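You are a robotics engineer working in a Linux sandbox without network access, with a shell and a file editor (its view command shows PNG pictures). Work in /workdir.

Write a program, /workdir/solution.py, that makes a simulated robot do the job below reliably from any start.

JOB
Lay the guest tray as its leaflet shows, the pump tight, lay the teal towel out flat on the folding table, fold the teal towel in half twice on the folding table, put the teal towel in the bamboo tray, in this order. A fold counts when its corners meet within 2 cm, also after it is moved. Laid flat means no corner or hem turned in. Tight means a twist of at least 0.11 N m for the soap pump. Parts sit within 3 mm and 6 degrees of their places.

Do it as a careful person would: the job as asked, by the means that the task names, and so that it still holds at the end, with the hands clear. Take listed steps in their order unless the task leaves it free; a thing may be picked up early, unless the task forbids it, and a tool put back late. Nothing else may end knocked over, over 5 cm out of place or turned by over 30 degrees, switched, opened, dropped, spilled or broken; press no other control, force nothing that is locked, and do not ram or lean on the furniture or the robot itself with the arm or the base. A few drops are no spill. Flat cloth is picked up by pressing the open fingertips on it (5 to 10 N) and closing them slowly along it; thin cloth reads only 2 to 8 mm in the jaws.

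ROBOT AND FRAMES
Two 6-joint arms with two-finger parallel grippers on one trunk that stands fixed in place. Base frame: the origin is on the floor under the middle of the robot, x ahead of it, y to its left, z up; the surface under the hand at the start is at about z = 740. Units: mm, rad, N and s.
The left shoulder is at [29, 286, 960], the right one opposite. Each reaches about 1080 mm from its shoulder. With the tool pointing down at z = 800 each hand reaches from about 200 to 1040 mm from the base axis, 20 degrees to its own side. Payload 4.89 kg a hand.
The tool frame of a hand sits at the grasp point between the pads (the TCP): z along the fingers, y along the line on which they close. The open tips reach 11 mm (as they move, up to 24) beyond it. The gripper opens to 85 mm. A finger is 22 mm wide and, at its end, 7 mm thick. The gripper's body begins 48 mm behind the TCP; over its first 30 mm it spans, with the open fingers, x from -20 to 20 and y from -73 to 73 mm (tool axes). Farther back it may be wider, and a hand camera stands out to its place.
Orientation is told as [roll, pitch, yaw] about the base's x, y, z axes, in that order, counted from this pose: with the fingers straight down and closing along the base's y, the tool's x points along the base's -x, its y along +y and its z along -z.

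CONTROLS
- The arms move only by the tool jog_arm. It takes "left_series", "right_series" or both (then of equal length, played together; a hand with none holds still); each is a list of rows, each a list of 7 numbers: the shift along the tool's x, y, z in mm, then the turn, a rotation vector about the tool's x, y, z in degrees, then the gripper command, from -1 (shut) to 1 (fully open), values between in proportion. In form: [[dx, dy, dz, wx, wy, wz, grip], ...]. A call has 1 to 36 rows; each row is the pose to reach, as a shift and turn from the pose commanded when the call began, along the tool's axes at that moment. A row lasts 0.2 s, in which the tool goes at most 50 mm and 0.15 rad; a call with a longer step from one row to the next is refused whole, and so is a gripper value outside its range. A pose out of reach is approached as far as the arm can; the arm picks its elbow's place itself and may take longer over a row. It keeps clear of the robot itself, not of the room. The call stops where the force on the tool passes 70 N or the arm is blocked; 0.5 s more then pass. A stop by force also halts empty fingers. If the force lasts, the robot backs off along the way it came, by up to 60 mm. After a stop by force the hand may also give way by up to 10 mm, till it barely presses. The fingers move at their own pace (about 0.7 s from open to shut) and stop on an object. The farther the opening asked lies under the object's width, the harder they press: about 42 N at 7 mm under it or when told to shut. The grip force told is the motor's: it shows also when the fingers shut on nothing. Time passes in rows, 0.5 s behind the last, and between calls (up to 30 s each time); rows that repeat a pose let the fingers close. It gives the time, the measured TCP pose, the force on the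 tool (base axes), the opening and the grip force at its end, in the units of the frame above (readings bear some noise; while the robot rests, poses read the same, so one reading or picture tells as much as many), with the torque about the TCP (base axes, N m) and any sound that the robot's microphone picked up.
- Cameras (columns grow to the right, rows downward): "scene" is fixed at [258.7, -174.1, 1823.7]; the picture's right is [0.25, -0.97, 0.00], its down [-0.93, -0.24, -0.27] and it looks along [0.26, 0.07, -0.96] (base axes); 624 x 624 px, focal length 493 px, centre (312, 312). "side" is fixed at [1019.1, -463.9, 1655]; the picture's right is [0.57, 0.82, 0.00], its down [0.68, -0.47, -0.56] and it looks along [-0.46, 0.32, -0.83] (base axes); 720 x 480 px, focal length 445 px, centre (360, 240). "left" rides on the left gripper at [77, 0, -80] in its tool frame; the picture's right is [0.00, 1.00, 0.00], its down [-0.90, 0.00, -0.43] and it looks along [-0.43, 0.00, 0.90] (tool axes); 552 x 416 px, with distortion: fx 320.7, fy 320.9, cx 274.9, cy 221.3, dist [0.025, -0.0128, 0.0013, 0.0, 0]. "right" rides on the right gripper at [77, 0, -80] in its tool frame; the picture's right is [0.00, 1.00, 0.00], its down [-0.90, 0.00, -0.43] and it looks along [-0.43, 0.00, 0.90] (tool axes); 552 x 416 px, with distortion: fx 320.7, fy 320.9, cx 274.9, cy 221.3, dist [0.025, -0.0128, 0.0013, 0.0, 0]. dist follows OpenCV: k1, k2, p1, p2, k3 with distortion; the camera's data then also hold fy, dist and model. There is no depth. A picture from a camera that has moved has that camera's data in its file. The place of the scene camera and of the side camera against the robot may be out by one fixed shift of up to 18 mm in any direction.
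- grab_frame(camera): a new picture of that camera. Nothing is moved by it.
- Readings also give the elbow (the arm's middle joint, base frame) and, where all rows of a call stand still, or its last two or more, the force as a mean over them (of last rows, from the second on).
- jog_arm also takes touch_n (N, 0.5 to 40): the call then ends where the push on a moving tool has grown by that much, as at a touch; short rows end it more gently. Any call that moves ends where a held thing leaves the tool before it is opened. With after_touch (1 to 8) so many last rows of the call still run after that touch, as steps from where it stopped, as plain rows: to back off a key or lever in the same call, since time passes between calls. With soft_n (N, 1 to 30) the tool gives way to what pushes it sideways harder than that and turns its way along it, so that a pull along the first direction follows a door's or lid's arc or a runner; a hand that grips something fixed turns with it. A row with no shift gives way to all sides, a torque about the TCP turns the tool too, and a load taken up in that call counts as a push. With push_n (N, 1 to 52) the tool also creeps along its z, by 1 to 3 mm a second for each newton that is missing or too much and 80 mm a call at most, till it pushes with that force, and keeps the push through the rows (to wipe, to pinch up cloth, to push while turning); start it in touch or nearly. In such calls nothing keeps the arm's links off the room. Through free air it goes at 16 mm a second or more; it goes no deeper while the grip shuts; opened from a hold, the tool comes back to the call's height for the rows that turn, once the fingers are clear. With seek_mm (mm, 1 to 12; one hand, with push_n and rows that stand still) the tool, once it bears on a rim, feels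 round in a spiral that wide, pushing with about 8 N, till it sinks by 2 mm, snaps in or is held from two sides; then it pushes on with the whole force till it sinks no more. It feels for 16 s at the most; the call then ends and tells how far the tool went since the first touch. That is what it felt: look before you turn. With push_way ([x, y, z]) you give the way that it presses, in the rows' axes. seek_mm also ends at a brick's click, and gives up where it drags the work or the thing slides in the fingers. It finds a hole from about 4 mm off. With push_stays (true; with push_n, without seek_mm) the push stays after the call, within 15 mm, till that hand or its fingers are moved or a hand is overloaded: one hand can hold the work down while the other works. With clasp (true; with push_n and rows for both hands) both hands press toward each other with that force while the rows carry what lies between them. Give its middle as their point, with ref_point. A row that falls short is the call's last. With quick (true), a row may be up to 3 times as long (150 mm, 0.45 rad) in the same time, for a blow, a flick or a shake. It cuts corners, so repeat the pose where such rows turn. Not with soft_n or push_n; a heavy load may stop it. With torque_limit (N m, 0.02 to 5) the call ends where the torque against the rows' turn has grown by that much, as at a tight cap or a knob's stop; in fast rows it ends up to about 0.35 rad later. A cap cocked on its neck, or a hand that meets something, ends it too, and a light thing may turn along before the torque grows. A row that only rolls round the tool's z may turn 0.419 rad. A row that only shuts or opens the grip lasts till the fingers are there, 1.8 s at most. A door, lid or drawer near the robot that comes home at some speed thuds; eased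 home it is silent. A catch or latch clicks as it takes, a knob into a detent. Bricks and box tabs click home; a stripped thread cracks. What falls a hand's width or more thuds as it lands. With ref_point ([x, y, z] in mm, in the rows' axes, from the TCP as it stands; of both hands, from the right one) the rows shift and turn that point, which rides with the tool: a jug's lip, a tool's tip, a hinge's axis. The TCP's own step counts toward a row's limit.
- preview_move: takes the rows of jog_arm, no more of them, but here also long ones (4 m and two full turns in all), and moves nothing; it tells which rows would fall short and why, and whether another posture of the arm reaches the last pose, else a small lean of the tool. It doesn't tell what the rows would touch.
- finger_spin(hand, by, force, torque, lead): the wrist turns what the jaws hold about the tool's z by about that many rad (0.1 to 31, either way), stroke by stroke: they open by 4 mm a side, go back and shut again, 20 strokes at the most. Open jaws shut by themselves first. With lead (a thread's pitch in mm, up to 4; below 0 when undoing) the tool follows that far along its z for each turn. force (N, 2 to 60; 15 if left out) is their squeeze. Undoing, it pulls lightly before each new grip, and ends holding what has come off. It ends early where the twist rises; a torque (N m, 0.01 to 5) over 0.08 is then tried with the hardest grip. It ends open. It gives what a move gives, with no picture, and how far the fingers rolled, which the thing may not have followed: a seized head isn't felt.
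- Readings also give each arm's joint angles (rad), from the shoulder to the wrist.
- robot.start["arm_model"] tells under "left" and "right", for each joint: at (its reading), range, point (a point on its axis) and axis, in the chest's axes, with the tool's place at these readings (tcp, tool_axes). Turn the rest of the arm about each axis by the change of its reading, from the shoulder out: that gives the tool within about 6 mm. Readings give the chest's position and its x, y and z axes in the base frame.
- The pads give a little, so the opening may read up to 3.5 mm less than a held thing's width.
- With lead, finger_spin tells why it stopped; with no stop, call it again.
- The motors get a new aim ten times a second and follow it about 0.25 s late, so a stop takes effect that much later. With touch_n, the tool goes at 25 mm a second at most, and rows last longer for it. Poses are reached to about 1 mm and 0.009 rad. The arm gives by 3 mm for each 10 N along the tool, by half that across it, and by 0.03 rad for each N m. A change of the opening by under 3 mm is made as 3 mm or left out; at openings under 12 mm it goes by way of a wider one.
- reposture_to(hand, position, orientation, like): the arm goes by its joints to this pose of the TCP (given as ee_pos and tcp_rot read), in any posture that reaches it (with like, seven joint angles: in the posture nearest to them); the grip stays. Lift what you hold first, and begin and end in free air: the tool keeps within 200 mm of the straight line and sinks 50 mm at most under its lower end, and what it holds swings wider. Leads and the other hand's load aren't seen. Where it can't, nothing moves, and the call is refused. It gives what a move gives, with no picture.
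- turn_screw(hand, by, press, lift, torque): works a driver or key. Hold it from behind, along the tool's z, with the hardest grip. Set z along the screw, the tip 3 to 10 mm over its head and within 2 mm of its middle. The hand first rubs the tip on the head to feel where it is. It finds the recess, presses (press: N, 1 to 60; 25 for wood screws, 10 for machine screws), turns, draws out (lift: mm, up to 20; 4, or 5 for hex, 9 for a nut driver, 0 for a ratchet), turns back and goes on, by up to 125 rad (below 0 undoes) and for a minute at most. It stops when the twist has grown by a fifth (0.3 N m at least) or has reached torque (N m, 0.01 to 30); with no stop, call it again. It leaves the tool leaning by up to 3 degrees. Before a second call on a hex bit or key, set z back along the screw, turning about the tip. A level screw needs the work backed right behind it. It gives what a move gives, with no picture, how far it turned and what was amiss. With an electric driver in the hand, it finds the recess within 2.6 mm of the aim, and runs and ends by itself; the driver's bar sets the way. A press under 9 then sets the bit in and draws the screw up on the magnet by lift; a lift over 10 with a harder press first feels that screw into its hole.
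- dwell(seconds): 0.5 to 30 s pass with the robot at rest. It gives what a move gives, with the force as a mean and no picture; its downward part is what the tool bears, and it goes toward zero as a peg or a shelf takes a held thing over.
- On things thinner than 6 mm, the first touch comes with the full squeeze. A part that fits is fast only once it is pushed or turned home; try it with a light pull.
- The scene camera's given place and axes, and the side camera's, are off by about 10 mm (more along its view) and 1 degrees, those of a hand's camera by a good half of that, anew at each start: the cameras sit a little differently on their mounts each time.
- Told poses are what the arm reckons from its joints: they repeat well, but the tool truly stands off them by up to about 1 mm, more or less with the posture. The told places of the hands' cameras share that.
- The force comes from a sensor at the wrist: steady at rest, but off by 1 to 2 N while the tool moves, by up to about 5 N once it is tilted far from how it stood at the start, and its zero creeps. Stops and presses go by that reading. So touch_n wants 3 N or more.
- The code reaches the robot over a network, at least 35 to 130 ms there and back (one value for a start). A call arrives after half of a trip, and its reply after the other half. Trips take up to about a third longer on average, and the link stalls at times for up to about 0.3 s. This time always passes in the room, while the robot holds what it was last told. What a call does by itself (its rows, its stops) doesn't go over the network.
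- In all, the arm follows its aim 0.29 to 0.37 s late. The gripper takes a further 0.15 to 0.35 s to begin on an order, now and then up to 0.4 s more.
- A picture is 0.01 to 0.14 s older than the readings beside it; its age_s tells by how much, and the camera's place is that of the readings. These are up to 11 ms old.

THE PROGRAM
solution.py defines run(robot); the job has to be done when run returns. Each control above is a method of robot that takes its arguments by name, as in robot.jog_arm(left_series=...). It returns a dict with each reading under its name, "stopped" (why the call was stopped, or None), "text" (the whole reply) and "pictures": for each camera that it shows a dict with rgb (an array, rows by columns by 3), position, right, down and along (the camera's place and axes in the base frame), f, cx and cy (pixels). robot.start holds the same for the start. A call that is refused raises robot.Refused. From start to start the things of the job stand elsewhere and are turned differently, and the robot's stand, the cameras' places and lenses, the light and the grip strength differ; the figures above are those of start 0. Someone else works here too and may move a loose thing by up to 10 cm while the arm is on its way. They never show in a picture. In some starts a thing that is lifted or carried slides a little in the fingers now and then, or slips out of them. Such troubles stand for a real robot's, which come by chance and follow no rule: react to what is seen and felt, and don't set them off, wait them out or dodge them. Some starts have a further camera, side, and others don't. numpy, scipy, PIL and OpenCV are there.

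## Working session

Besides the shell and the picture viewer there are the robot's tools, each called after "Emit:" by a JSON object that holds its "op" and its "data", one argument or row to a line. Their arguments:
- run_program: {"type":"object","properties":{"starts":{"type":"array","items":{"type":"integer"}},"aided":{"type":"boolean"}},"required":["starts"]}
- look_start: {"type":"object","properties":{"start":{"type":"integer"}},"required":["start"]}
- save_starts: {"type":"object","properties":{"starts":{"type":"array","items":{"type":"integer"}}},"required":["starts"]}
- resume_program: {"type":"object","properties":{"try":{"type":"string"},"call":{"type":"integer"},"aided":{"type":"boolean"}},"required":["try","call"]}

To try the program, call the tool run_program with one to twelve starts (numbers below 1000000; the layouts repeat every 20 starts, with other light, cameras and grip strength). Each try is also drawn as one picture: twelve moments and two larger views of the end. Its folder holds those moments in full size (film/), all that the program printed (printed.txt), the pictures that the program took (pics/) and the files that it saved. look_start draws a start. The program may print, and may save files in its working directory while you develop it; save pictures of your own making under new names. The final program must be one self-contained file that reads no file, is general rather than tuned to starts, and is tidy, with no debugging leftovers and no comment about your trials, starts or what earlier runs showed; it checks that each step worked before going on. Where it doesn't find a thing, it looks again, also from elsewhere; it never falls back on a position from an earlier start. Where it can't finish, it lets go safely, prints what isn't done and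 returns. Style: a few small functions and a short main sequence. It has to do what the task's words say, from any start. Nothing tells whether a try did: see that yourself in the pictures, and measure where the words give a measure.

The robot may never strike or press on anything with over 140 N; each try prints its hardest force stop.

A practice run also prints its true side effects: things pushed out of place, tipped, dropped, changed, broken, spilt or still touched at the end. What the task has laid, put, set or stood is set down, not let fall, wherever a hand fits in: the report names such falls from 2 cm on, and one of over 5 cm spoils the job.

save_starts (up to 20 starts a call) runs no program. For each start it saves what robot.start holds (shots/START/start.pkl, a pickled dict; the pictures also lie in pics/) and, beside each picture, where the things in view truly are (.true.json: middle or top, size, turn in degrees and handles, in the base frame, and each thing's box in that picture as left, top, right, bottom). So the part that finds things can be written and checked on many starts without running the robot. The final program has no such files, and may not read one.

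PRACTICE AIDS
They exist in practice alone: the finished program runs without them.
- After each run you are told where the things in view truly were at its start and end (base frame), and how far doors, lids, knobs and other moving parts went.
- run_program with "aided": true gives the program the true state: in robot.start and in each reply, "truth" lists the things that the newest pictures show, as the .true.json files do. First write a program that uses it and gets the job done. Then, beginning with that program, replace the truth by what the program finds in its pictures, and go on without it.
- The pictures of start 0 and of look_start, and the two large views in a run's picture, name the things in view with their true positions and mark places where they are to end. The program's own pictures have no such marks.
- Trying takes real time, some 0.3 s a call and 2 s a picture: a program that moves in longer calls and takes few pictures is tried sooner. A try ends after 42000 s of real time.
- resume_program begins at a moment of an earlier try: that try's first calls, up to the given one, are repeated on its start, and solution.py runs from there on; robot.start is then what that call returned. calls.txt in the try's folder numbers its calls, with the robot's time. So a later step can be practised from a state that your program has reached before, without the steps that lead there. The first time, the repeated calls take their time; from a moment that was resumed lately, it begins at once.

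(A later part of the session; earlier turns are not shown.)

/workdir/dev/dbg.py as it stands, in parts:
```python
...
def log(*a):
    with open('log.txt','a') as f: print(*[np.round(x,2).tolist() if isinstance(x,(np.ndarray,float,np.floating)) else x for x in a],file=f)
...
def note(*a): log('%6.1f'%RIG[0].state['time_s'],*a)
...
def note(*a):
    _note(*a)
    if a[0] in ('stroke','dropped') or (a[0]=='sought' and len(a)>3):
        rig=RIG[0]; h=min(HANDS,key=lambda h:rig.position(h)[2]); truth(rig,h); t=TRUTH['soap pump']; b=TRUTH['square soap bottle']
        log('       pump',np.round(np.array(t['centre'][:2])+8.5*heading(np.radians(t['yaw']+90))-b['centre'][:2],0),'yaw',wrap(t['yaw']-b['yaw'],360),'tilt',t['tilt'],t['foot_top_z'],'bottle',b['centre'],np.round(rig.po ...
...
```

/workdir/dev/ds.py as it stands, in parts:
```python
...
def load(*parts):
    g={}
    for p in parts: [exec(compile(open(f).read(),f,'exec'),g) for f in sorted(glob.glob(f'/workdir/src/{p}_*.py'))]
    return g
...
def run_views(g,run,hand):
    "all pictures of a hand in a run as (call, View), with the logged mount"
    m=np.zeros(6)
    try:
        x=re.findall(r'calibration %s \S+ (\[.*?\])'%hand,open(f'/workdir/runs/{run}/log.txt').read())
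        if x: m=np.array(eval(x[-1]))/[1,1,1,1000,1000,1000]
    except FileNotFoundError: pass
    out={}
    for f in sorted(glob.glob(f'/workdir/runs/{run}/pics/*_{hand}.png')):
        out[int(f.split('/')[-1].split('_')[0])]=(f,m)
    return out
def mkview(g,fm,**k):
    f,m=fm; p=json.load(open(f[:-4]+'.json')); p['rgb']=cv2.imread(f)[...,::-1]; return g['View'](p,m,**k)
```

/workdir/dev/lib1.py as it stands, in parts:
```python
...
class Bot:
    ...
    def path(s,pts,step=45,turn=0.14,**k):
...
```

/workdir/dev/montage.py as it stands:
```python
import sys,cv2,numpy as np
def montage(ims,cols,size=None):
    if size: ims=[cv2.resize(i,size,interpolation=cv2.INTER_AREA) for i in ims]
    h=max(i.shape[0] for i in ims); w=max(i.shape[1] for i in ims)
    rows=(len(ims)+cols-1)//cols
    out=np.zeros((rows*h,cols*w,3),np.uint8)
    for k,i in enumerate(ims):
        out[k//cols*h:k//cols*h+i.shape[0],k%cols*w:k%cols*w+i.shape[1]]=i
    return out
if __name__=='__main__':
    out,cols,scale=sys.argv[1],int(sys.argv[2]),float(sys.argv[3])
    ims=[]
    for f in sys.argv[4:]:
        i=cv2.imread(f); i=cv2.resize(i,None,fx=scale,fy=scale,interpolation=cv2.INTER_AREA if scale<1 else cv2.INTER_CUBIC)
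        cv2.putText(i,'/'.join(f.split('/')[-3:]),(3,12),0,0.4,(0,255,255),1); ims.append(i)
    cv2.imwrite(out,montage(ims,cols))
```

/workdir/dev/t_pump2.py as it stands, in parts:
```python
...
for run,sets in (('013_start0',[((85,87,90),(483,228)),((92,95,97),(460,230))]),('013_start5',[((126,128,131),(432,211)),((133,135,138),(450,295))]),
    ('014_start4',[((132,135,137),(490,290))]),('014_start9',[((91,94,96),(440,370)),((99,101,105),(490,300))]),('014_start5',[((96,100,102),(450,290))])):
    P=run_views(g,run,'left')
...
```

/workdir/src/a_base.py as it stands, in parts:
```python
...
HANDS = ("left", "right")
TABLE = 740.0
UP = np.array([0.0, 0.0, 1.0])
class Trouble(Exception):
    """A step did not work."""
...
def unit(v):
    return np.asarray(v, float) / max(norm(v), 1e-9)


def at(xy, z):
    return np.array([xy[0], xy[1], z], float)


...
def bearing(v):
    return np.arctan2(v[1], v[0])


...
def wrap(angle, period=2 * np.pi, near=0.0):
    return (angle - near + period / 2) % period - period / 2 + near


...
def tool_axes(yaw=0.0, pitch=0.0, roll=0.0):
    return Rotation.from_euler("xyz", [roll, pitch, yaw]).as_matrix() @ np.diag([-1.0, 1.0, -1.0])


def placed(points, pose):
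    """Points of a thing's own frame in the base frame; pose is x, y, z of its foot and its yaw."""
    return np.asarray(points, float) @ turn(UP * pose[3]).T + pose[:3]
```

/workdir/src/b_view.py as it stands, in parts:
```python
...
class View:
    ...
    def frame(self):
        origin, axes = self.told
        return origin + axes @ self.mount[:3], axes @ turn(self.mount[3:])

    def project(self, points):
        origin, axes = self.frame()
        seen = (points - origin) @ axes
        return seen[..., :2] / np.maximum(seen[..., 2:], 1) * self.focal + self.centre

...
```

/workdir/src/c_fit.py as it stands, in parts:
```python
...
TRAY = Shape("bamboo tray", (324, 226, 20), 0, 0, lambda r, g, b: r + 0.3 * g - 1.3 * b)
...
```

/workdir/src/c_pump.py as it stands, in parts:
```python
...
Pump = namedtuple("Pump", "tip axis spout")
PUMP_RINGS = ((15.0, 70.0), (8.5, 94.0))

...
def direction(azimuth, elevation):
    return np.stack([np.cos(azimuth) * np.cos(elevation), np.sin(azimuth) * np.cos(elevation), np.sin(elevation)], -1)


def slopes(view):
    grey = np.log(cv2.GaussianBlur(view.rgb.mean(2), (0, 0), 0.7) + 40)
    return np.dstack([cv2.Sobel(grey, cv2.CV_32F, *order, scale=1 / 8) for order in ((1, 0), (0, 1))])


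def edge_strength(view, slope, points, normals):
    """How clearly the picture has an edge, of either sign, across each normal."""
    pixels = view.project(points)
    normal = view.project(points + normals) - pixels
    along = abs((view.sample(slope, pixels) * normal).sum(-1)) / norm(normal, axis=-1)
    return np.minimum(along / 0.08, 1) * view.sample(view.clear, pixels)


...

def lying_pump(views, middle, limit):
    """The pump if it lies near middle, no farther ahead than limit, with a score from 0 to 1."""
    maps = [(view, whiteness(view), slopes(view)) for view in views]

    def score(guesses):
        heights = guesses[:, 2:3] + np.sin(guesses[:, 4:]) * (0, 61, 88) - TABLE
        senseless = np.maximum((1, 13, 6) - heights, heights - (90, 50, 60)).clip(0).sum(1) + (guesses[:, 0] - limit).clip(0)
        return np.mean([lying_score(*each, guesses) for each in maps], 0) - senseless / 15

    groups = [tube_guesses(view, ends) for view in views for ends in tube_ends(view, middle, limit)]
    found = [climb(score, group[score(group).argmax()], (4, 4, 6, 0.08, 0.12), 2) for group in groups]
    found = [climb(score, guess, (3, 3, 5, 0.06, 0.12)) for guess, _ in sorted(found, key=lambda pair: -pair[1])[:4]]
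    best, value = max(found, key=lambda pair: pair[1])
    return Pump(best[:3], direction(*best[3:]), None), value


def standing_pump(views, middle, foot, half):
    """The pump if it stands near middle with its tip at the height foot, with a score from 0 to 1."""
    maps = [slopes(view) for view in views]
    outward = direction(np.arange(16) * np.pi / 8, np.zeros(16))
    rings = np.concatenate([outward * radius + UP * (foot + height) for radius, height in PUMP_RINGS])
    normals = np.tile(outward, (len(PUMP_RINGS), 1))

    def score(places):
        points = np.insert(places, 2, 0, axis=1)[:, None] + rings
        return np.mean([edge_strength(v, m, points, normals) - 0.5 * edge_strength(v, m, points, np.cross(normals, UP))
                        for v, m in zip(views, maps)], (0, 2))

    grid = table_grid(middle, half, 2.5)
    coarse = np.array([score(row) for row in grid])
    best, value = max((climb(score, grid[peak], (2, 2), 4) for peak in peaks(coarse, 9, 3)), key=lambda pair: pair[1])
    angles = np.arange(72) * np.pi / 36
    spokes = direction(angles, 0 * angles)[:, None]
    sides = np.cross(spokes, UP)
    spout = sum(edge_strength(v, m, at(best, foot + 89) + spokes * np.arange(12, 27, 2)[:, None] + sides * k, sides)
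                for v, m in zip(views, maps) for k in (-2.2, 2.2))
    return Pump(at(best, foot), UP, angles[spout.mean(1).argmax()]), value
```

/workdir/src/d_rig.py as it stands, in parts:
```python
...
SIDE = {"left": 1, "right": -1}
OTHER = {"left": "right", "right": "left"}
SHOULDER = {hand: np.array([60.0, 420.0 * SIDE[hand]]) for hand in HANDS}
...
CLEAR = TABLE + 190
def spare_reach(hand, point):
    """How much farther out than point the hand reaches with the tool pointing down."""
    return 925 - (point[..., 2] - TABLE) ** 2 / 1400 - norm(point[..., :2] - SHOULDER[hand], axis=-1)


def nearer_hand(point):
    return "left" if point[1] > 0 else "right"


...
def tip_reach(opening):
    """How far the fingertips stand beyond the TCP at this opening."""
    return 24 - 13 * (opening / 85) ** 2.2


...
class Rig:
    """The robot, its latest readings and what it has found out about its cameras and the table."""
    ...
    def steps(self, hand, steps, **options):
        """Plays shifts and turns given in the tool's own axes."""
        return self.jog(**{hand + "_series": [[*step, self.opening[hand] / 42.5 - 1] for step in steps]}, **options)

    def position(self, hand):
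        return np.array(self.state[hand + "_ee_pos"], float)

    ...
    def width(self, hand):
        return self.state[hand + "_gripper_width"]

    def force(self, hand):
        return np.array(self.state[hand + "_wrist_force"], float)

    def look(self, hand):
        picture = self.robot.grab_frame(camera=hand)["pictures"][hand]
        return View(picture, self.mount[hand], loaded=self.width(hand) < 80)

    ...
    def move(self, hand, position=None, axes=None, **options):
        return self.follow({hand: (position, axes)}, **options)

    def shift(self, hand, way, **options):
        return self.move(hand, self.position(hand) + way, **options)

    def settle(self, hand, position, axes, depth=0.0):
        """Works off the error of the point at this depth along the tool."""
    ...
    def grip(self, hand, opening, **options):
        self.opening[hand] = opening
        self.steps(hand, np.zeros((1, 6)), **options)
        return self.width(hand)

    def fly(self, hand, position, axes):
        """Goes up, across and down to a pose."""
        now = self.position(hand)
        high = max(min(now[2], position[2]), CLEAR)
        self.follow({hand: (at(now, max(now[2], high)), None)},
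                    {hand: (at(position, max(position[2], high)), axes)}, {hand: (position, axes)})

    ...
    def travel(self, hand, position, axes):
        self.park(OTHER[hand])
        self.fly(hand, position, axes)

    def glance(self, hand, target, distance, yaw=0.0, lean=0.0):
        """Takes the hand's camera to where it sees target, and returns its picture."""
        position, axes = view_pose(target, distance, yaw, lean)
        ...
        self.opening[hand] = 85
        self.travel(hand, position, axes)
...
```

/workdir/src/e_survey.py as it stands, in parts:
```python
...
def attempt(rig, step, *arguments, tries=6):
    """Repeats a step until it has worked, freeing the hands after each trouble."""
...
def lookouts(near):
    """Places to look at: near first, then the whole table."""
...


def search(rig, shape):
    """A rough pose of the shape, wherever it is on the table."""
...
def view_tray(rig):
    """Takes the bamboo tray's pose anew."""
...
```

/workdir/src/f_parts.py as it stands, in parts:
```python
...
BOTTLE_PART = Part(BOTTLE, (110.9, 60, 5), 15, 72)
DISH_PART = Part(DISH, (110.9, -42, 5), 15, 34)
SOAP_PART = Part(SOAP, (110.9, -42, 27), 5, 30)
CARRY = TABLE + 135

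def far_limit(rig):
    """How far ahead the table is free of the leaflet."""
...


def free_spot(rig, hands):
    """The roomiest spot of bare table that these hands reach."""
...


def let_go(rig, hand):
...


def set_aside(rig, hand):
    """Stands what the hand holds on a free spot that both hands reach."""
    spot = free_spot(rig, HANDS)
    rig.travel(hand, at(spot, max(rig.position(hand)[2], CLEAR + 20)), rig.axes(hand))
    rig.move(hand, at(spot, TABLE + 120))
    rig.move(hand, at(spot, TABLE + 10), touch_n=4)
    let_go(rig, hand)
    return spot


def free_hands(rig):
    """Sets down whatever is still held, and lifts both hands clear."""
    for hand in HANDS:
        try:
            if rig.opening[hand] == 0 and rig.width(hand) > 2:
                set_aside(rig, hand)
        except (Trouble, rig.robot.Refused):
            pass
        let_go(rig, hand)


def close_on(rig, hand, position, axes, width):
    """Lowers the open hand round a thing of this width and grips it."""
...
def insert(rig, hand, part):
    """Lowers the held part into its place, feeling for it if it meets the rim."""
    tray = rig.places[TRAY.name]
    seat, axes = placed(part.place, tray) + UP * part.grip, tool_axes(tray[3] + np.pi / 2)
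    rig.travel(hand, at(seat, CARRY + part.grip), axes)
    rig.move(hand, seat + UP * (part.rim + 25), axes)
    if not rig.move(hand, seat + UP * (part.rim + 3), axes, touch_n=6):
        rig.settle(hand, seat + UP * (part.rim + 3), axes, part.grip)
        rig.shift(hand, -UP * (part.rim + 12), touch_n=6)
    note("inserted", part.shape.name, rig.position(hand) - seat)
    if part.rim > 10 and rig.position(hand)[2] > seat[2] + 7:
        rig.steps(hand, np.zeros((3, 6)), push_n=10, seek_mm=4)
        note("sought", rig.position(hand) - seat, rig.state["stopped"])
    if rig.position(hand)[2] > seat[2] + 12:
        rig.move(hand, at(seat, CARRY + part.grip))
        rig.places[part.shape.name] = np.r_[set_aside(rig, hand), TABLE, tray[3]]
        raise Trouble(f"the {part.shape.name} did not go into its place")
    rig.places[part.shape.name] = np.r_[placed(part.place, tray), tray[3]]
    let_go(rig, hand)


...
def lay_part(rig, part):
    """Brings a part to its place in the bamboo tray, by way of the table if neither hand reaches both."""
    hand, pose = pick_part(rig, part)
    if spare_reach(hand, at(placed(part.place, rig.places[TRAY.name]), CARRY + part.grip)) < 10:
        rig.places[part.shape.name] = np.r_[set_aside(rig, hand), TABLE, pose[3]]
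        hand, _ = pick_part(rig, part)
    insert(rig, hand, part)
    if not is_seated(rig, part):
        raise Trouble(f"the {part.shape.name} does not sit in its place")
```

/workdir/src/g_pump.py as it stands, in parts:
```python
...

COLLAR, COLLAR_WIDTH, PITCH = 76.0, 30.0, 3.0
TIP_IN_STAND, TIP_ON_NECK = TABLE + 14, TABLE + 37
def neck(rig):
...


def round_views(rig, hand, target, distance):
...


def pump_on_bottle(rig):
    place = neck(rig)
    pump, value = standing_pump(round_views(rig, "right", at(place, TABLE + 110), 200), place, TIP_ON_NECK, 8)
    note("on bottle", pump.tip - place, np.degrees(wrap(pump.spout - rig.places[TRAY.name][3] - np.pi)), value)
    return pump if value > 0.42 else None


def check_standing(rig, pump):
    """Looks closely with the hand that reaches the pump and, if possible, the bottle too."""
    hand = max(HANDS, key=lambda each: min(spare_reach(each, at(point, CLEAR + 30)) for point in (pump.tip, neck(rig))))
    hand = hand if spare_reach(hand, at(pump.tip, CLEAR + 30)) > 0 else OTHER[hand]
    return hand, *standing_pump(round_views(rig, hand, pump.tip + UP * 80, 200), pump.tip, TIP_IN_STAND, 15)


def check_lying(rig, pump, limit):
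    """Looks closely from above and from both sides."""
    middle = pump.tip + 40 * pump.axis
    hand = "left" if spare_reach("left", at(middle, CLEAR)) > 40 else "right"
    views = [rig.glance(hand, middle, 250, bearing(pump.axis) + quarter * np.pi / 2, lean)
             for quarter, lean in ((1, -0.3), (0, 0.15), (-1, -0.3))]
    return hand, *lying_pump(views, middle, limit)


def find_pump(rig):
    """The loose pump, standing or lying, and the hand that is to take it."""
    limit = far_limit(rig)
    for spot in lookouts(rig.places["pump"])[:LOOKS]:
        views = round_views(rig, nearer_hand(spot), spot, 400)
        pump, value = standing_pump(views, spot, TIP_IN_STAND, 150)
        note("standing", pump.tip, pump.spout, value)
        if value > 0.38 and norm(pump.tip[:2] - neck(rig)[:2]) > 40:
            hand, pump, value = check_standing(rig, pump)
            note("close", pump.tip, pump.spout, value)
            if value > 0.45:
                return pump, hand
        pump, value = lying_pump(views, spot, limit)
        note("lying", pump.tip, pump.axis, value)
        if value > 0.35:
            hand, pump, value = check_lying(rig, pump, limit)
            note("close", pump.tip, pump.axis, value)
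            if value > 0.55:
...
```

```bash
cd /workdir; cp -r src /tmp/src_bak1; python3 - <<'E'
import re
p='/workdir/src/g_pump.py'; s=open(p).read()
i=s.index('def pump_on_bottle'); head=s[:i]
new='''def pump_on_bottle(rig):
    place = neck(rig)
    pump, value = standing_pump(round_views(rig, "right", at(place, TABLE + 110), 200), place, TIP_ON_NECK - 4, 8)
    note("on bottle", pump.tip - place, np.degrees(wrap(pump.spout - rig.places[TRAY.name][3] - np.pi)), value)
    return pump if value > 0.38 else None


def check_standing(rig, pump):
    """Looks closely with the hand that reaches the pump and, if possible, the bottle too."""
    hand = max(HANDS, key=lambda each: min(spare_reach(each, at(point, CLEAR + 30)) for point in (pump.tip, neck(rig))))
    hand = hand if spare_reach(hand, at(pump.tip, CLEAR + 30)) > 0 else OTHER[hand]
    return hand, *standing_pump(round_views(rig, hand, pump.tip + UP * 80, 200), pump.tip, TIP_IN_STAND, 15)


def check_lying(rig, pump, limit):
    """Looks closely from above and from both sides."""
    middle = pump.tip + 40 * pump.axis
    hand = "left" if spare_reach("left", at(middle, CLEAR)) > 40 else "right"
    views = [rig.glance(hand, middle, 250, bearing(pump.axis) + quarter * np.pi / 2, lean)
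             for quarter, lean in ((1, -0.3), (0, 0.15), (-1, -0.3))]
    return hand, *lying_pump(views, middle, limit)


def find_pump(rig):
    """The loose pump, standing or lying, and the hand that is to take it."""
    limit = far_limit(rig)
    for spot in lookouts(rig.places["pump"]):
        views = round_views(rig, nearer_hand(spot), spot, 400)
        pump, value = standing_pump(views, spot, TIP_IN_STAND, 150)
        note("standing", pump.tip, pump.spout, value)
        if value > 0.38 and norm(pump.tip[:2] - neck(rig)[:2]) > 40:
            hand, pump, value = check_standing(rig, pump)
            note("close", pump.tip, pump.spout, value)
            if value > 0.45:
                return pump, hand
        pump, value = lying_pump(views, spot, limit)
        note("lying", pump.tip, pump.axis, value)
        if value > 0.35:
            hand, pump, value = check_lying(rig, pump, limit)
            note("close", pump.tip, pump.axis, value)
            if value > 0.55:
                return pump, hand
    raise Trouble("the pump is not to be seen")


def grip_collar(rig, hand, pump):
    """Grips the upright pump; gives its spout's bearing for a tool of no yaw."""
    close_on(rig, hand, pump.tip + UP * COLLAR, tool_axes(wrap(pump.spout, np.pi)), COLLAR_WIDTH)
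    return pump.spout - wrap(pump.spout, np.pi)


def grip_tube(rig, hand, pump):
    """Grips the lying pump by its tube, at a point where the fingers get well past it."""
    axes = tool_axes(bearing(pump.axis))
    rig.opening[hand] = 22
    for needed, along in product((7, 2), (27, 17, 36, 7)):
        point = pump.tip + along * pump.axis
        low = at(point, max(point[2] - 17, TABLE + 1) + tip_reach(0))
        rig.travel(hand, low + UP * 45, axes)
        touched = rig.move(hand, low, axes, touch_n=4)
        depth = point[2] + tip_reach(0) - rig.position(hand)[2]
        note("tube", along, touched, depth)
        if depth > needed:
            rig.shift(hand, UP * touched)
            if 2 < rig.grip(hand, 0) < 8:
                return
            note("width", rig.width(hand))
            rig.grip(hand, 22)
            break
        rig.move(hand, low + UP * 45)
    raise Trouble("the pump's tube could not be gripped")


def offer(rig, pump):
    """The left hand, which holds the tube, tilts the head up to the right; gives the collar's place and axis."""
    axes, spot = rig.axes("left"), at(free_spot(rig, HANDS), TABLE + 160)
    collar, axis = (pump.tip + COLLAR * pump.axis - rig.position("left")) @ axes * [1, 0, 1], pump.axis @ axes
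    giving = tool_axes(-np.pi / 2, np.arcsin(pump.axis[2]) / 2 - np.pi / 4)
    rig.travel("left", spot - giving @ collar, giving)
    return rig.position("left") + rig.axes("left") @ collar, unit(rig.axes("left") @ (axis * [1, 0, 1]))


def offered_spout(rig, collar, axes):
    """The bearing that the offered pump's spout would have in the right hand at no yaw."""
    upright, views = tool_axes() @ axes.T, []
    rig.opening["right"] = 85
    for go, back in ((rig.fly, 120), (rig.move, 75)):
        go("right", collar - back * axes[:, 2], axes)
        views.append(rig.look("right").turned(upright))
    tip = upright @ collar - UP * COLLAR
    pump, value = standing_pump(views, tip, tip[2], 15)
    note("offered", pump.tip - tip, np.degrees(pump.spout), value)
    return pump.spout


def hand_over(rig, pump):
    """Passes the pump from the left hand, by its tube, to the right hand, by its collar."""
    collar, axis = offer(rig, pump)
    sideways = unit(np.cross(axis, [1, 0, 0]))
    axes = np.c_[np.cross(axis, sideways), sideways, -axis]
    spout = offered_spout(rig, collar, axes)
    if np.cos(spout) > 0.4:
        axes, spout = axes * [-1, -1, 1], spout + np.pi
    rig.opening["right"] = COLLAR_WIDTH + 26
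    rig.move("right", collar + 75 * axis, axes)
    if rig.move("right", collar, axes, touch_n=6):
        raise Trouble("the right hand met the pump")
    rig.settle("right", collar, axes)
    if abs(rig.grip("right", 0) - COLLAR_WIDTH + 1.5) > 3.5:
        note("width", rig.width("right"))
        rig.grip("right", COLLAR_WIDTH + 26)
        rig.shift("right", 75 * axis)
        raise Trouble("the right hand did not get the collar")
    note("handed", rig.force("left"), rig.force("right"))
    rig.grip("left", 30)
    rig.shift("left", -70 * rig.axes("left")[:, 2])
    return spout


def take_pump(rig):
    """Gets the pump upright into a hand that reaches the bottle; gives that hand and the spout's bearing at no yaw."""
    pump, hand = find_pump(rig)
    rig.places["pump"] = pump.tip
    if pump.spout is not None:
        spout = grip_collar(rig, hand, pump)
        rig.shift(hand, UP * 110)
        if spare_reach(hand, at(neck(rig), CLEAR + 30)) > 0:
            return hand, spout
    else:
        grip_tube(rig, hand, pump)
        if hand == "left":
            return "right", hand_over(rig, pump)
    raise Trouble("the pump has to be put down within reach of the other hand")


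def drop_in(rig, hand, axes):
    """Lowers the pump's tube into the bottle and its collar onto the neck."""
    seat = at(neck(rig), TIP_ON_NECK + COLLAR)
    rig.travel(hand, seat + UP * 100, axes)
    for x, y in ((0, 0), (4, 0), (-4, 0), (0, 4), (0, -4), (8, 0), (-8, 0), (12, 0), (-12, 0)):
        over = seat + axes @ [x, y, -72]
        rig.move(hand, over, axes)
        rig.settle(hand, over, axes, COLLAR)
        touched = rig.shift(hand, -UP * 32, touch_n=3)
        note("drop", x, y, touched, rig.position(hand) - seat)
        if not touched:
            break
        rig.move(hand, at(rig.position(hand), over[2]))
    else:
        raise Trouble("the pump's tube did not go into the bottle")
    if not rig.move(hand, seat + UP * 14, touch_n=4):
        rig.settle(hand, seat + UP * 14, axes)
        rig.shift(hand, -UP * 28, touch_n=4)
    note("dropped", rig.position(hand) - seat, rig.force(hand))


def twist(rig, hand, angle):
    """Turns the held collar clockwise by angle; tells whether it became tight."""
    goal, rest = rig.yaw(hand) - angle, rig.state[hand + "_ft_torque"][2]
    for _ in range(4):
        degrees = np.degrees(rig.yaw(hand) - goal)
        turns = np.linspace(0, degrees, int(abs(degrees) / 10) + 2)[1:]
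        if not rig.steps(hand, np.outer(turns, [0, 0, 0, 0, 0, 1]), torque_limit=0.2, push_n=5):
            break
        note("twist", np.degrees(rig.yaw(hand) - goal), rig.state[hand + "_ft_torque"], rest)
        if abs(rig.state[hand + "_ft_torque"][2] - rest) > 0.14:
            return True
    return False


def screw_tight(rig, hand):
    """Turns the collar, gripping it anew after each stroke, until it is tight at the thread's end."""
    start, axes, turned = at(neck(rig), TIP_ON_NECK + COLLAR), tool_axes(rig.yaw(hand) + np.pi / 2), 0
    for stroke in [np.pi / 2] + 5 * [np.pi]:
        yaw = rig.yaw(hand)
        tight = twist(rig, hand, stroke)
        turned += yaw - rig.yaw(hand)
        note("stroke", np.degrees(turned), rig.position(hand) - start, rig.state[hand + "_ft_torque"], rig.force(hand), tight)
        rig.grip(hand, 85)
        if tight:
            break
        rig.move(hand, start - UP * turned * PITCH / (2 * np.pi), axes)
        rig.settle(hand, start - UP * turned * PITCH / (2 * np.pi), axes)
        rig.grip(hand, 0)
    let_go(rig, hand)
    if not tight or turned < 3 * np.pi:
        raise Trouble("the pump is not tight on its thread")


def mount_pump(rig):
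    """Screws the pump onto the bottle so that its spout ends over the tray's large compartment."""
    hand, spout = take_pump(rig)
    drop_in(rig, hand, tool_axes(np.clip(wrap(rig.places[TRAY.name][3] + np.pi - spout), -1.4, 1.2)))
    screw_tight(rig, hand)
    if not pump_on_bottle(rig):
        raise Trouble("the pump is not on the bottle")
'''
open(p,'w').write(head+new)
p='/workdir/src/b_view.py'; s=open(p).read()
s=s.replace('''    def project(self, points):''','''    def turned(self, rotation):
        """The same picture of a world that is turned about the origin."""
        self.told = rotation @ self.told[0], rotation @ self.told[1]
        return self

    def project(self, points):''')
open(p,'w').write(s)
p='/workdir/src/c_pump.py'; s=open(p).read()
s=s.replace("angles = np.arange(72) * np.pi / 36\n","angles = np.radians(np.arange(360))\n")
s=s.replace("angles[spout.mean(1).argmax()])","angles[ndimage.gaussian_filter1d(spout.mean(1), 3, mode=\"wrap\").argmax()])")
open(p,'w').write(s)
p='/workdir/src/f_parts.py'; s=open(p).read()
open(p,'w').write(s)
E
cat > dev/t_spout.py <<'E'
from ds import *
g=load('a','b','c'); globals().update(g)
for run,ids in (('015_start9',(102,)),('014_start1',(133,)),):
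    P=run_views(g,run,'right')
    for i in ids:
        v=mkview(g,P[i]); o,ax=v.told
        # tool axes from camera axes
        C=np.c_[[0,1,0],[-0.9,0,-0.43],[-0.43,0,0.9]]; C=np.c_[C[:,0],unit(C[:,1]),unit(C[:,2])]
        A=ax@C.T; tcp=o-A@np.array([77,0,-80.]); collar=tcp+70*A[:,2]
        up=tool_axes()@A.T; v.turned(up); tip=up@collar-UP*76
        v.clear[:300]=True
        p,val=standing_pump([v],tip,tip[2],15); print(run,i,p.tip-tip,np.degrees(p.spout),val)
E
cd dev; python3 t_spout.py
```

```text
015_start9 102 [0.92 0.19 0.  ] 14.0 0.507714142977117
014_start1 133 [-7.16 14.29  0.  ] 221.0 0.35903113073061754
```

```bash
cd /workdir; ls runs/014_start3/pics | grep png | tr '\n' ' '; python3 dev/montage.py view/m.png 3 0.8 runs/014_start1/pics/133_right.png runs/014_start1/pics/141_right.png runs/014_start1/pics/142_left.png
```

```text
000_left.png 000_right.png 000_scene.png 000_side.png 001_scene.png 003_left.png 004_right.png 007_left.png 008_right.png 012_right.png 014_right.png 017_right.png 019_right.png 022_right.png 026_left.png 028_left.png 031_left.png 033_left.png 036_left.png 040_right.png 042_right.png 045_right.png 047_right.png 069_right.png 071_right.png 074_right.png 076_right.png 078_right.png 081_right.png 083_right.png 087_left.png 089_left.png 092_left.png 095_left.png 097_left.png 101_left.png 111_right.png 117_right.png 118_left.png 134_right.png 136_right.png 138_right.png 231_right.png 234_right.png 236_right.png 239_left.png 241_left.png 243_left.png 247_right.png 249_right.png 251_right.png 255_left.png 257_left.png 259_left.png 262_right.png 265_right.png 267_right.png 276_right.png 279_right.png 281_right.png 284_left.png 286_left.png 288_left.png 292_right.png 294_right.png 296_right.png 299_left.png 301_left.png 304_left.png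 307_right.png 309_right.png 311_right.png 319_right.png 
```

View /workdir/view/m.png

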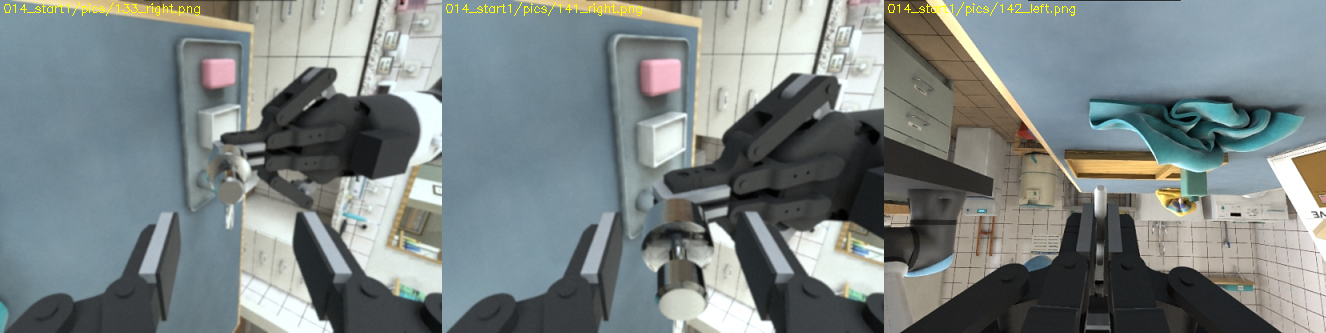

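```bash
cd /workdir; cat > dev/t_spout.py <<'E'
from ds import *
g=load('a','b','c'); globals().update(g)
from montage import montage
def spout_of(views, tip, axis):
    angles, first = np.radians(np.arange(360))[:, None, None], unit(np.cross(axis, [1, 0, 0.01]))
    spokes = np.cos(angles) * first + np.sin(angles) * np.cross(axis, first)
    strength = np.zeros((7, 360))
    for view in views:
        slope = slopes(view)
        sides = np.cross(spokes, tip + 89 * axis - view.frame()[0])
        sides /= norm(sides, axis=2, keepdims=True)
        for row, side in product(range(7), (-2.3, 2.3)):
            points = tip + (86 + row) * axis + spokes * np.arange(12, 27, 2)[:, None] + side * sides
            strength[row] += edge_strength(view, slope, points, sides).mean(1)
    s=ndimage.gaussian_filter1d(strength, 3, mode="wrap")
    k=np.unravel_index(s.argmax(),s.shape)
    far=abs(wrap(np.arange(360)-k[1],360))>40
    return spokes[k[1],0], 86+k[0], s.max()/6, s[:,far].max()/6
ims=[]
for run in ('015_start1','015_start3','015_start5','015_start9','014_start1','014_start3','014_start5'):
    L=open(f'/workdir/runs/{run}/log.txt').read()
    m=re.search(r'close (\[.*?\]) (\[.*?\])',L); tip,axis=np.array(eval(m[1])),unit(eval(m[2]))
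    P=run_views(g,run,'left'); V=[(i,mkview(g,P[i])) for i in sorted(P)]
    V=[(i,v) for i,v in V if abs(norm(v.told[0]-tip-40*axis)-250)<25 and norm(v.project(tip+40*axis)-[275,140])<60][:3]
    ids=[i for i,v in V]; V=[v for i,v in V]
    p,val=lying_pump(V,tip+40*axis,900); sp,h,a,b=spout_of(V,p.tip,p.axis)
    s=int(run.split('start')[1]); T={}
    for f in glob.glob(f'/workdir/shots/{s}/pics/*.true.json'):
        d=json.load(open(f))
        for x in (d['things'] if isinstance(d,dict) else d): T[x['name']]=x
    off=np.array(T['soap pump']['centre'])-p.tip-47*p.axis; off-=p.axis*(off@p.axis)
    print(run,ids,'%.2f'%val,sp,h,'%.2f %.2f'%(a,b),'true',unit(off),'%.1f'%norm(off))
    for v in V:
        c=v.project(p.tip+80*p.axis).astype(int); r=60; im=v.rgb.astype(np.uint8)[...,::-1].copy()
        im=cv2.resize(cv2.copyMakeBorder(im,r,r,r,r,0)[c[1]:c[1]+2*r,c[0]:c[0]+2*r],None,fx=2,fy=2,interpolation=cv2.INTER_CUBIC)
        for q in (p.tip+h*p.axis+26*sp,p.tip+h*p.axis): cv2.circle(im,tuple(((v.project(q)-c+r)*2).astype(int).tolist()),2,(0,0,255),-1)
        ims.append(im)
cv2.imwrite('/workdir/view/m.png',montage(ims,6))
E
cd dev; python3 t_spout.py
```

```text
015_start1 [112, 115, 117] 0.95 [-0.69  0.72 -0.05] 90 0.98 0.75 true [-0.67  0.74  0.03] 9.7
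015_start3 [83, 85, 89] 0.93 [-0.19 -0.59 -0.78] 89 0.88 0.66 true [-0.24 -0.78 -0.58] 9.4
015_start5 [81, 85, 87] 0.90 [-0.87 -0.26 -0.43] 87 0.78 0.55 true [-0.91 -0.27 -0.33] 8.9
015_start9 [86, 88, 92] 0.97 [ 0.93 -0.25  0.28] 87 0.81 0.65 true [ 0.98 -0.17  0.12] 8.2
014_start1 [120, 122, 124] 0.95 [-0.67  0.74  0.  ] 89 0.98 0.67 true [-0.66  0.75  0.03] 9.9
014_start3 [95, 97, 101] 0.96 [-0.23 -0.77 -0.59] 88 0.83 0.73 true [-0.23 -0.8  -0.55] 9.2
014_start5 [96, 100, 102] 0.90 [-0.82 -0.22 -0.52] 88 0.81 0.56 true [-0.88 -0.24 -0.41] 9.8
```

View /workdir/view/m.png

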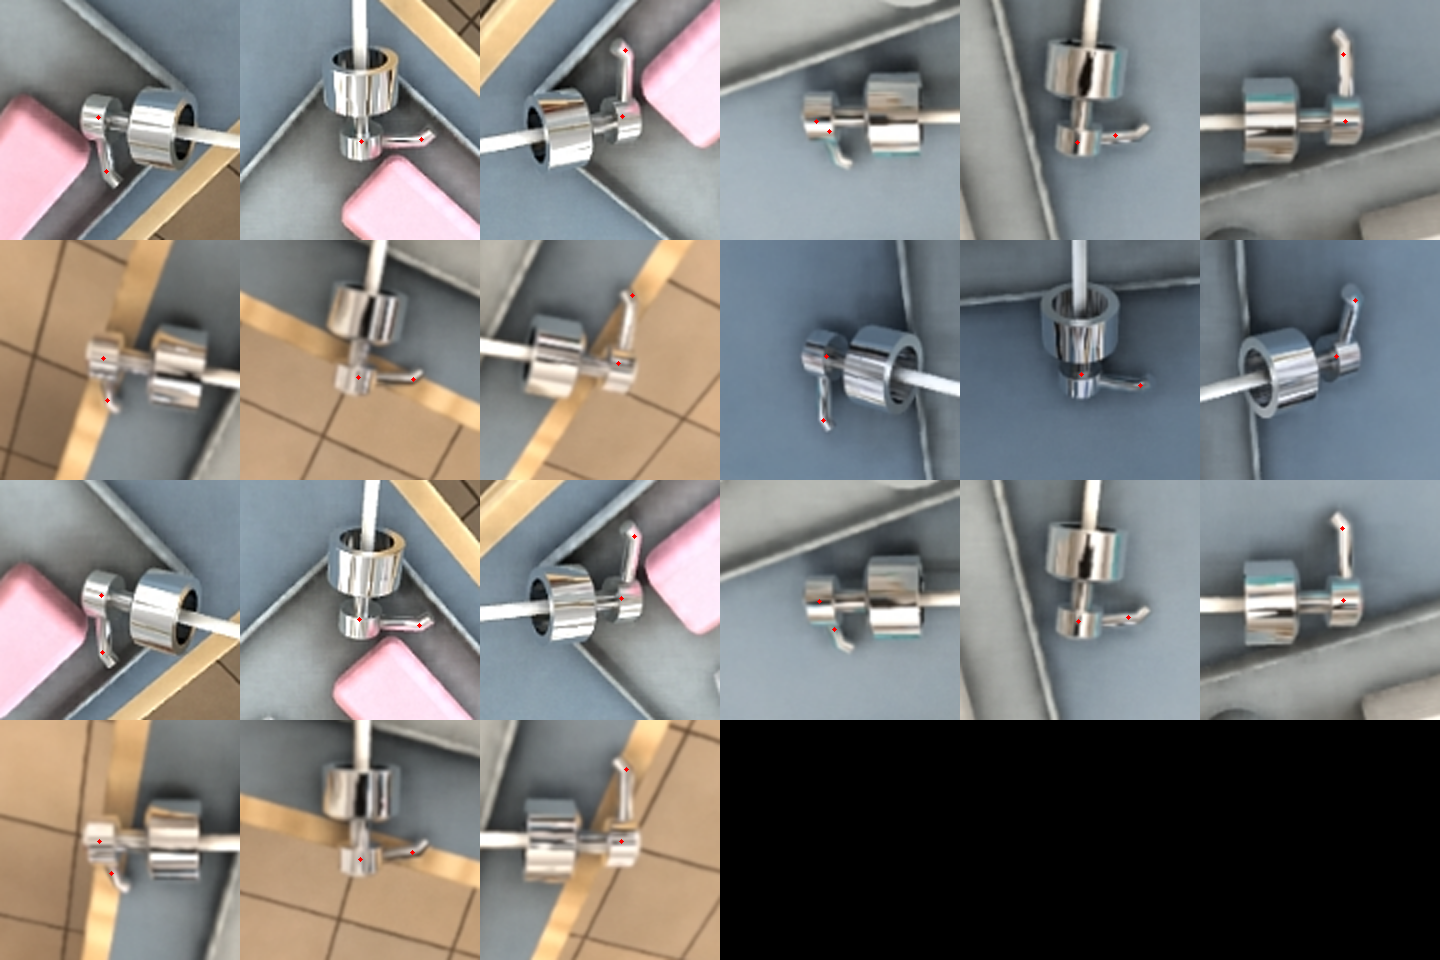

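```bash
cd /workdir; python3 - <<'E'
p='/workdir/src/b_view.py'; s=open(p).read()
a=s.index('    def turned'); b=s.index('    def project')
open(p,'w').write(s[:a]+s[b:])

p='/workdir/src/c_pump.py'; s=open(p).read()
s=s.replace('''def lying_pump(views''','''def find_spout(views, tip, axis, near=np.zeros(3)):
    """The way in which the spout points, within 25 degrees of near if that is given."""
    angles, first = np.radians(np.arange(360))[:, None, None], unit(np.cross(axis, [1, 0, 0.01]))
    spokes = np.cos(angles) * first + np.sin(angles) * np.cross(axis, first)
    strength = np.zeros((5, 360))
    for view in views:
        slope, sides = slopes(view), np.cross(spokes, tip + SPOUT * axis - view.frame()[0])
        sides /= norm(sides, axis=2, keepdims=True)
        for row, side in product(range(5), (-2.3, 2.3)):
            points = tip + (SPOUT + row - 2) * axis + spokes * np.arange(13, 28, 2)[:, None] + side * sides
            strength[row] += edge_strength(view, slope, points, sides).mean(1)
    strength = ndimage.gaussian_filter1d(strength, 3, mode="wrap").max(0)
    return spokes[np.argmax(strength * (spokes[:, 0] @ near >= 0.9 * norm(near))), 0]


def lying_pump(views''')
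s=s.replace('''    return Pump(best[:3], direction(*best[3:]), None), value''','''    tip, axis = best[:3], direction(*best[3:])
    return Pump(tip, axis, find_spout(views, tip, axis)), value''')
a=s.index('    angles = np.radians(np.arange(360))\n    spokes = direction(angles, 0')
s=s[:a]+'    return Pump(at(best, foot), UP, find_spout(views, at(best, foot), UP)), value\n'
s=s.replace('PUMP_RINGS = ((15.0, 70.0), (8.5, 94.0))','PUMP_RINGS, SPOUT = ((15.0, 70.0), (8.5, 94.0)), 88.5')
open(p,'w').write(s)

p='/workdir/src/g_pump.py'; s=open(p).read()
s=s.replace("np.degrees(wrap(pump.spout - rig","np.degrees(wrap(bearing(pump.spout) - rig")
a=s.index('def grip_collar'); b=s.index('def grip_tube')
s=s[:a]+s[b:]
a=s.index('def offer('); b=s.index('def drop_in')
s=s[:a]+'''def offer(rig, pump):
    """The left hand, which holds the tube, tilts the head up to the right; gives the pump as it then is."""
    own = np.array([pump.tip - rig.position("left"), pump.axis, pump.spout]) @ rig.axes("left")
    own[:2, 1] = 0
    axes = tool_axes(-np.pi / 2, np.arcsin(pump.axis[2]) / 2 - np.pi / 4)
    rig.travel("left", at(free_spot(rig, HANDS), TABLE + 160) - axes @ (own[0] + COLLAR * own[1]), axes)
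    tip, axis, spout = own @ rig.axes("left").T
    return Pump(rig.position("left") + tip, unit(axis), spout)


def hand_over(rig, pump):
    """The right hand takes the offered pump by its collar, with its camera on the spout's side; gives the spout's way."""
    collar, sideways = pump.tip + COLLAR * pump.axis, unit(np.cross(pump.axis, [-pump.spout[0], 0, 0]))
    axes = np.c_[np.cross(pump.axis, sideways), sideways, -pump.axis]
    rig.opening["right"] = COLLAR_WIDTH + 26
    rig.fly("right", collar + 75 * pump.axis, axes)
    if rig.move("right", collar, axes, touch_n=6):
        raise Trouble("the right hand met the pump")
    rig.settle("right", collar, axes)
    if abs(rig.grip("right", 0) - COLLAR_WIDTH + 1.5) > 3.5:
        note("width", rig.width("right"))
        rig.grip("right", COLLAR_WIDTH + 26)
        rig.shift("right", 75 * pump.axis)
        raise Trouble("the right hand did not get the collar")
    note("handed", rig.force("left"), rig.force("right"))
    rig.grip("left", 30)
    rig.shift("left", -90 * rig.axes("left")[:, 2])
    view, axis = rig.look("right"), -rig.axes("right")[:, 2]
    view.clear[:] = True
    spout = find_spout([view], rig.position("right") - COLLAR * axis, axis, pump.spout)
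    note("spout", np.degrees(bearing(pump.spout @ rig.axes("right"))), np.degrees(bearing(spout @ rig.axes("right"))))
    return spout


def take_pump(rig):
    """Gets the pump's collar into a hand that reaches the bottle; gives the hand and the spout's way in the tool's axes."""
    pump, hand = find_pump(rig)
    rig.places["pump"] = pump.tip
    if pump.axis is UP:
        close_on(rig, hand, pump.tip + UP * COLLAR, tool_axes(wrap(bearing(pump.spout), np.pi)), COLLAR_WIDTH)
        rig.shift(hand, UP * 110)
        if spare_reach(hand, at(neck(rig), CLEAR + 30)) > 0:
            return hand, pump.spout @ rig.axes(hand)
    else:
        grip_tube(rig, hand, pump)
        if hand == "left":
            return "right", hand_over(rig, offer(rig, pump)) @ rig.axes("right")
    raise Trouble("the pump has to be put down within reach of the other hand")


'''+s[b:]
s=s.replace("wrap(rig.places[TRAY.name][3] + np.pi - spout)","rig.places[TRAY.name][3] + bearing(spout)")
open(p,'w').write(s)
E
python3 - <<'E'
import sys; sys.path.insert(0,'/workdir/dev')
from ds import *
g=load('a'); globals().update(g)
# check: spout in tool frame s, yaw = tray + bearing(s) puts it at tray+pi
for b in (0.4,-0.3):
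    s=np.array([np.cos(b),np.sin(b),0]); print(wrap(bearing(tool_axes(0.1+b)@s)-0.1-np.pi))
ax=unit([0,-1,1]); 
for sx in (-1,1):
    side=unit(np.cross(ax,[-sx,0,0])); A=np.c_[np.cross(ax,side),side,-ax]; print(sx,A[:,0],np.linalg.det(A))
E
```

```text
0.0
0.0
-1 [-1. -0.  0.] 1.0
1 [ 1.  0. -0.] 1.0
```

```bash
cd /workdir; python3 - <<'E'
import json,glob,sys
sys.path.insert(0,'dev')
from ds import *
g=load('a','d'); globals().update(g)
for s in range(20):
    T={}
    for f in glob.glob(f'/workdir/shots/{s}/pics/*.true.json'):
        d=json.load(open(f)); 
        for x in (d['things'] if isinstance(d,dict) else d): T.setdefault(x['name'],{}).update(x)
    p=T['soap pump']; t=T['bamboo tray']
    c=t.get('centre') or t.get('top') or t.get('middle')
    pose=np.r_[c[:2],740,np.radians(t['yaw']+90)]; n=placed([110.9,60,0],pose)
    pc=np.array(p['centre'][:2])+[8.5,0]
    print(s,'stand' if p['tilt']==0 else 'lying',pc,n[:2].round(),'R pump %.0f  L neck %.0f'%(norm(pc-SHOULDER['right']),norm(n[:2]-SHOULDER['left'])), 'tray',c[:2],t['yaw']+90, 'towel',T['teal towel']['centre'][:2],'soaptray',T['soap things tray']['centre'][:2])
print(T['folding table'], T['soap things tray'])
E
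```

```text
0 stand [564.5 187. ] [ 676. -416.] R pump 789  L neck 1038 tray [556.0, -456.0] -10.0 towel [594.0, -110.0] soaptray [488.0, 228.0]
1 lying [473.5 342. ] [ 752. -188.] R pump 867  L neck 921 tray [641.0, -248.0] 0.0 towel [681.0, 30.0] soaptray [594.0, 408.0]
2 stand [573.5 325. ] [ 663. -199.] R pump 905  L neck 864 tray [547.0, -249.0] -5.0 towel [536.0, 60.0] soaptray [490.0, 351.0]
3 lying [569.5 100. ] [ 674. -504.] R pump 728  L neck 1110 tray [552.0, -538.0] -13.0 towel [532.0, -57.0] soaptray [500.0, 212.0]
4 lying [398.5 370. ] [ 668. -215.] R pump 859  L neck 879 tray [552.0, -265.0] -5.0 towel [578.0, 13.0] soaptray [498.0, 291.0]
5 lying [448.5 295. ] [ 599. -318.] R pump 814  L neck 914 tray [512.0, -409.0] 18.0 towel [503.0, -156.0] soaptray [437.0, 211.0]
6 stand [471.5 303. ] [ 537. -182.] R pump 832  L neck 768 tray [458.0, -281.0] 23.0 towel [455.0, 84.0] soaptray [391.0, 338.0]
7 stand [620.5 265. ] [ 694. -183.] R pump 885  L neck 875 tray [614.0, -280.0] 22.0 towel [600.0, 35.0] soaptray [539.0, 298.0]
8 stand [523.5 223. ] [ 608. -352.] R pump 793  L neck 947 tray [500.0, -418.0] 3.0 towel [530.0, -85.0] soaptray [444.0, 257.0]
9 lying [504.5 294. ] [ 585. -251.] R pump 841  L neck 852 tray [488.0, -331.0] 11.0 towel [495.0, 67.0] soaptray [444.0, 371.0]
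10 lying [366.5 326. ] [ 671. -285.] R pump 807  L neck 933 tray [568.0, -358.0] 7.0 towel [575.0, 21.0] soaptray [491.0, 382.0]
11 stand [527.5 142. ] [ 586. -317.] R pump 731  L neck 906 tray [501.0, -410.0] 19.0 towel [495.0, -97.0] soaptray [452.0, 184.0]
12 stand [620.5 335. ] [ 687. -201.] R pump 940  L neck 882 tray [610.0, -301.0] 24.0 towel [653.0, 56.0] soaptray [539.0, 366.0]
13 lying [456.5 303. ] [ 746. -297.] R pump 825  L neck 992 tray [632.0, -351.0] -3.0 towel [662.0, -31.0] soaptray [606.0, 262.0]
14 lying [532.5 271. ] [ 689. -353.] R pump 837  L neck 997 tray [565.0, -374.0] -19.0 towel [568.0, -29.0] soaptray [506.0, 339.0]
15 stand [569.5 380. ] [ 659. -252.] R pump 948  L neck 900 tray [566.0, -337.0] 14.0 towel [579.0, 85.0] soaptray [489.0, 416.0]
16 lying [375.5 316. ] [ 607. -358.] R pump 801  L neck 951 tray [517.0, -446.0] 16.0 towel [491.0, 14.0] soaptray [439.0, 260.0]
17 lying [389.5 243. ] [ 634. -313.] R pump 740  L neck 931 tray [515.0, -355.0] -9.0 towel [506.0, -14.0] soaptray [443.0, 312.0]
18 stand [631.5 328. ] [ 686. -154.] R pump 941  L neck 849 tray [583.0, -227.0] 7.0 towel [650.0, 4.0] soaptray [550.0, 360.0]
19 lying [550.5 305. ] [ 656. -144.] R pump 875  L neck 820 tray [551.0, -213.0] 5.0 towel [599.0, 98.0] soaptray [489.0, 410.0]
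{'name': 'folding table', 'top': [740.0, -180.0, 740.0], 'size': [1420.0, 780.0], 'yaw': -90.0} {'name': 'soap things tray', 'centre': [489.0, 410.0, 773.0], 'size': [150.0, 250.0, 66.0], 'yaw': -88.0, 'tilt': 0, 'foot_top_z': [740.0, 806.0], 'box': [133, 0, 293, 177]}
```

```bash
cd /workdir; python3 - <<'E'
p='/workdir/src/g_pump.py'; s=open(p).read()
a=s.index('def screw_tight')
s=s[:a]+'''def turn_collar(rig, hand, way):
    """Turns the held collar on (way 1) or off (way -1), stroke by stroke; gives the turn at which it was tight, or 0."""
    start, axes, turned = at(neck(rig), TIP_ON_NECK + COLLAR - 1), tool_axes(rig.yaw(hand) + way * np.pi / 2), 0
    for stroke in [np.pi / 2] + 5 * [np.pi]:
        if turned:
            position = start - UP * max(turned, 0) * PITCH / (2 * np.pi)
            rig.grip(hand, 85)
            rig.move(hand, position, axes)
            rig.settle(hand, position, axes)
            rig.grip(hand, 0)
        yaw = rig.yaw(hand)
        tight = twist(rig, hand, way * stroke)
        turned += yaw - rig.yaw(hand)
        note("stroke", np.degrees(turned), rig.position(hand) - start, rig.state[hand + "_ft_torque"], rig.force(hand), tight)
        if tight:
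            return turned
    return 0


def take_off(rig, pump):
    """Unscrews a pump that sits badly on the bottle and lays it on the table."""
    grip_collar(rig, "right", pump)
    turn_collar(rig, "right", -1)
    rig.shift("right", UP * 90)
    rig.places["pump"] = set_aside(rig, "right")


def mount_pump(rig):
    """Screws the pump onto the bottle so that its spout ends over the tray's large compartment."""
    if norm(rig.places["pump"][:2] - neck(rig)[:2]) < 150:
        view_tray(rig)
        pump = pump_on_bottle(rig)
        if pump:
            take_off(rig, pump)
    hand, spout = take_pump(rig)
    rig.places["pump"] = neck(rig)
    drop_in(rig, hand, tool_axes(np.clip(rig.places[TRAY.name][3] + bearing(spout), -1.2, 1.0)))
    try:
        turned = turn_collar(rig, hand, 1)
    finally:
        let_go(rig, hand)
    if turned < 3 * np.pi or not pump_on_bottle(rig):
        raise Trouble("the pump is not tight on the bottle's thread")
'''
s=s.replace('''def grip_tube(''','''def grip_collar(rig, hand, pump):
    close_on(rig, hand, pump.tip + UP * COLLAR, tool_axes(wrap(bearing(pump.spout), np.pi)), COLLAR_WIDTH)


def grip_tube(''')
a=s.index('def take_pump'); b=s.index('def drop_in')
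s=s[:a]+'''def take_pump(rig):
    """Gets the pump's collar into a hand that reaches the bottle; gives the hand and the spout's way in the tool's axes."""
    for _ in range(3):
        pump, hand = find_pump(rig)
        rig.places["pump"] = pump.tip
        if pump.axis is UP:
            grip_collar(rig, hand, pump)
            rig.shift(hand, UP * 70)
            if spare_reach(hand, at(neck(rig), CLEAR + 20)) > 5:
                return hand, pump.spout @ rig.axes(hand)
        else:
            grip_tube(rig, hand, pump)
            if hand == "left":
                return "right", hand_over(rig, offer(rig, pump)) @ rig.axes("right")
        rig.places["pump"] = set_aside(rig, hand)
    raise Trouble("no hand gets the pump to the bottle")


'''+s[b:]
s=s.replace("COLLAR, COLLAR_WIDTH, PITCH = 76.0, 30.0, 3.0","COLLAR, PITCH = 75.0, 3.0")
s=s.replace("at(neck(rig), TIP_ON_NECK + COLLAR - 1)","at(neck(rig), TIP_ON_NECK + COLLAR)")
open(p,'w').write(s)
p='/workdir/src/f_parts.py'; s=open(p).read()
s=s.replace("CARRY = TABLE + 135","CARRY, COLLAR_WIDTH = TABLE + 135, 30.0")
a=s.index('def set_aside'); b=s.index('def free_hands')
s=s[:a]+'''def set_aside(rig, hand):
    """Puts what the hand holds on a free spot that both hands reach; the pump is laid over first."""
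    spot, is_pump = free_spot(rig, HANDS), abs(rig.width(hand) - COLLAR_WIDTH + 1.5) < 3.5
    axes = tool_axes(SIDE[hand] * np.pi / 2, 1.05) if is_pump else tool_axes(rig.yaw(hand))
    position = at(spot - 35 * axes[:2, 2], TABLE + 120)
    rig.travel(hand, position, axes)
    rig.move(hand, at(position, TABLE + 10), touch_n=4)
    let_go(rig, hand)
    return at(spot, TABLE)


'''+s[b:]
s=s.replace("np.r_[set_aside(rig, hand), TABLE, tray[3]]","np.r_[set_aside(rig, hand), tray[3]]").replace("np.r_[set_aside(rig, hand), TABLE, pose[3]]","np.r_[set_aside(rig, hand), pose[3]]")
open(p,'w').write(s)
p='/workdir/src/e_survey.py'; s=open(p).read()
open(p,'w').write(s)
E
grep -n "fly\|CLEAR" src/d_rig.py | head; cat > dev/e1.py <<'E'
def run(robot):
    rig=Rig(robot); N=('bamboo tray','square soap bottle','soap pump','soap dish','guest soap')
    try:
        attempt(rig,survey,tries=2)
        view_tray(rig)
        attempt(rig,lay_part,BOTTLE_PART,tries=3)
        attempt(rig,mount_pump,tries=3)
        attempt(rig,lay_part,DISH_PART,tries=3)
        attempt(rig,lay_part,SOAP_PART,tries=3)
        note('DONE')
    except (Trouble,robot.Refused) as t: note('FAILED',t)
E
sed -i 's/^LOOKS=2//' dev/dbg.py
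```

```text
10:CLEAR = TABLE + 190
141:    def fly(self, hand, position, axes):
144:        high = max(min(now[2], position[2]), CLEAR)
150:            self.fly(hand, PARK[hand], tool_axes())
154:        self.fly(hand, position, axes)
```

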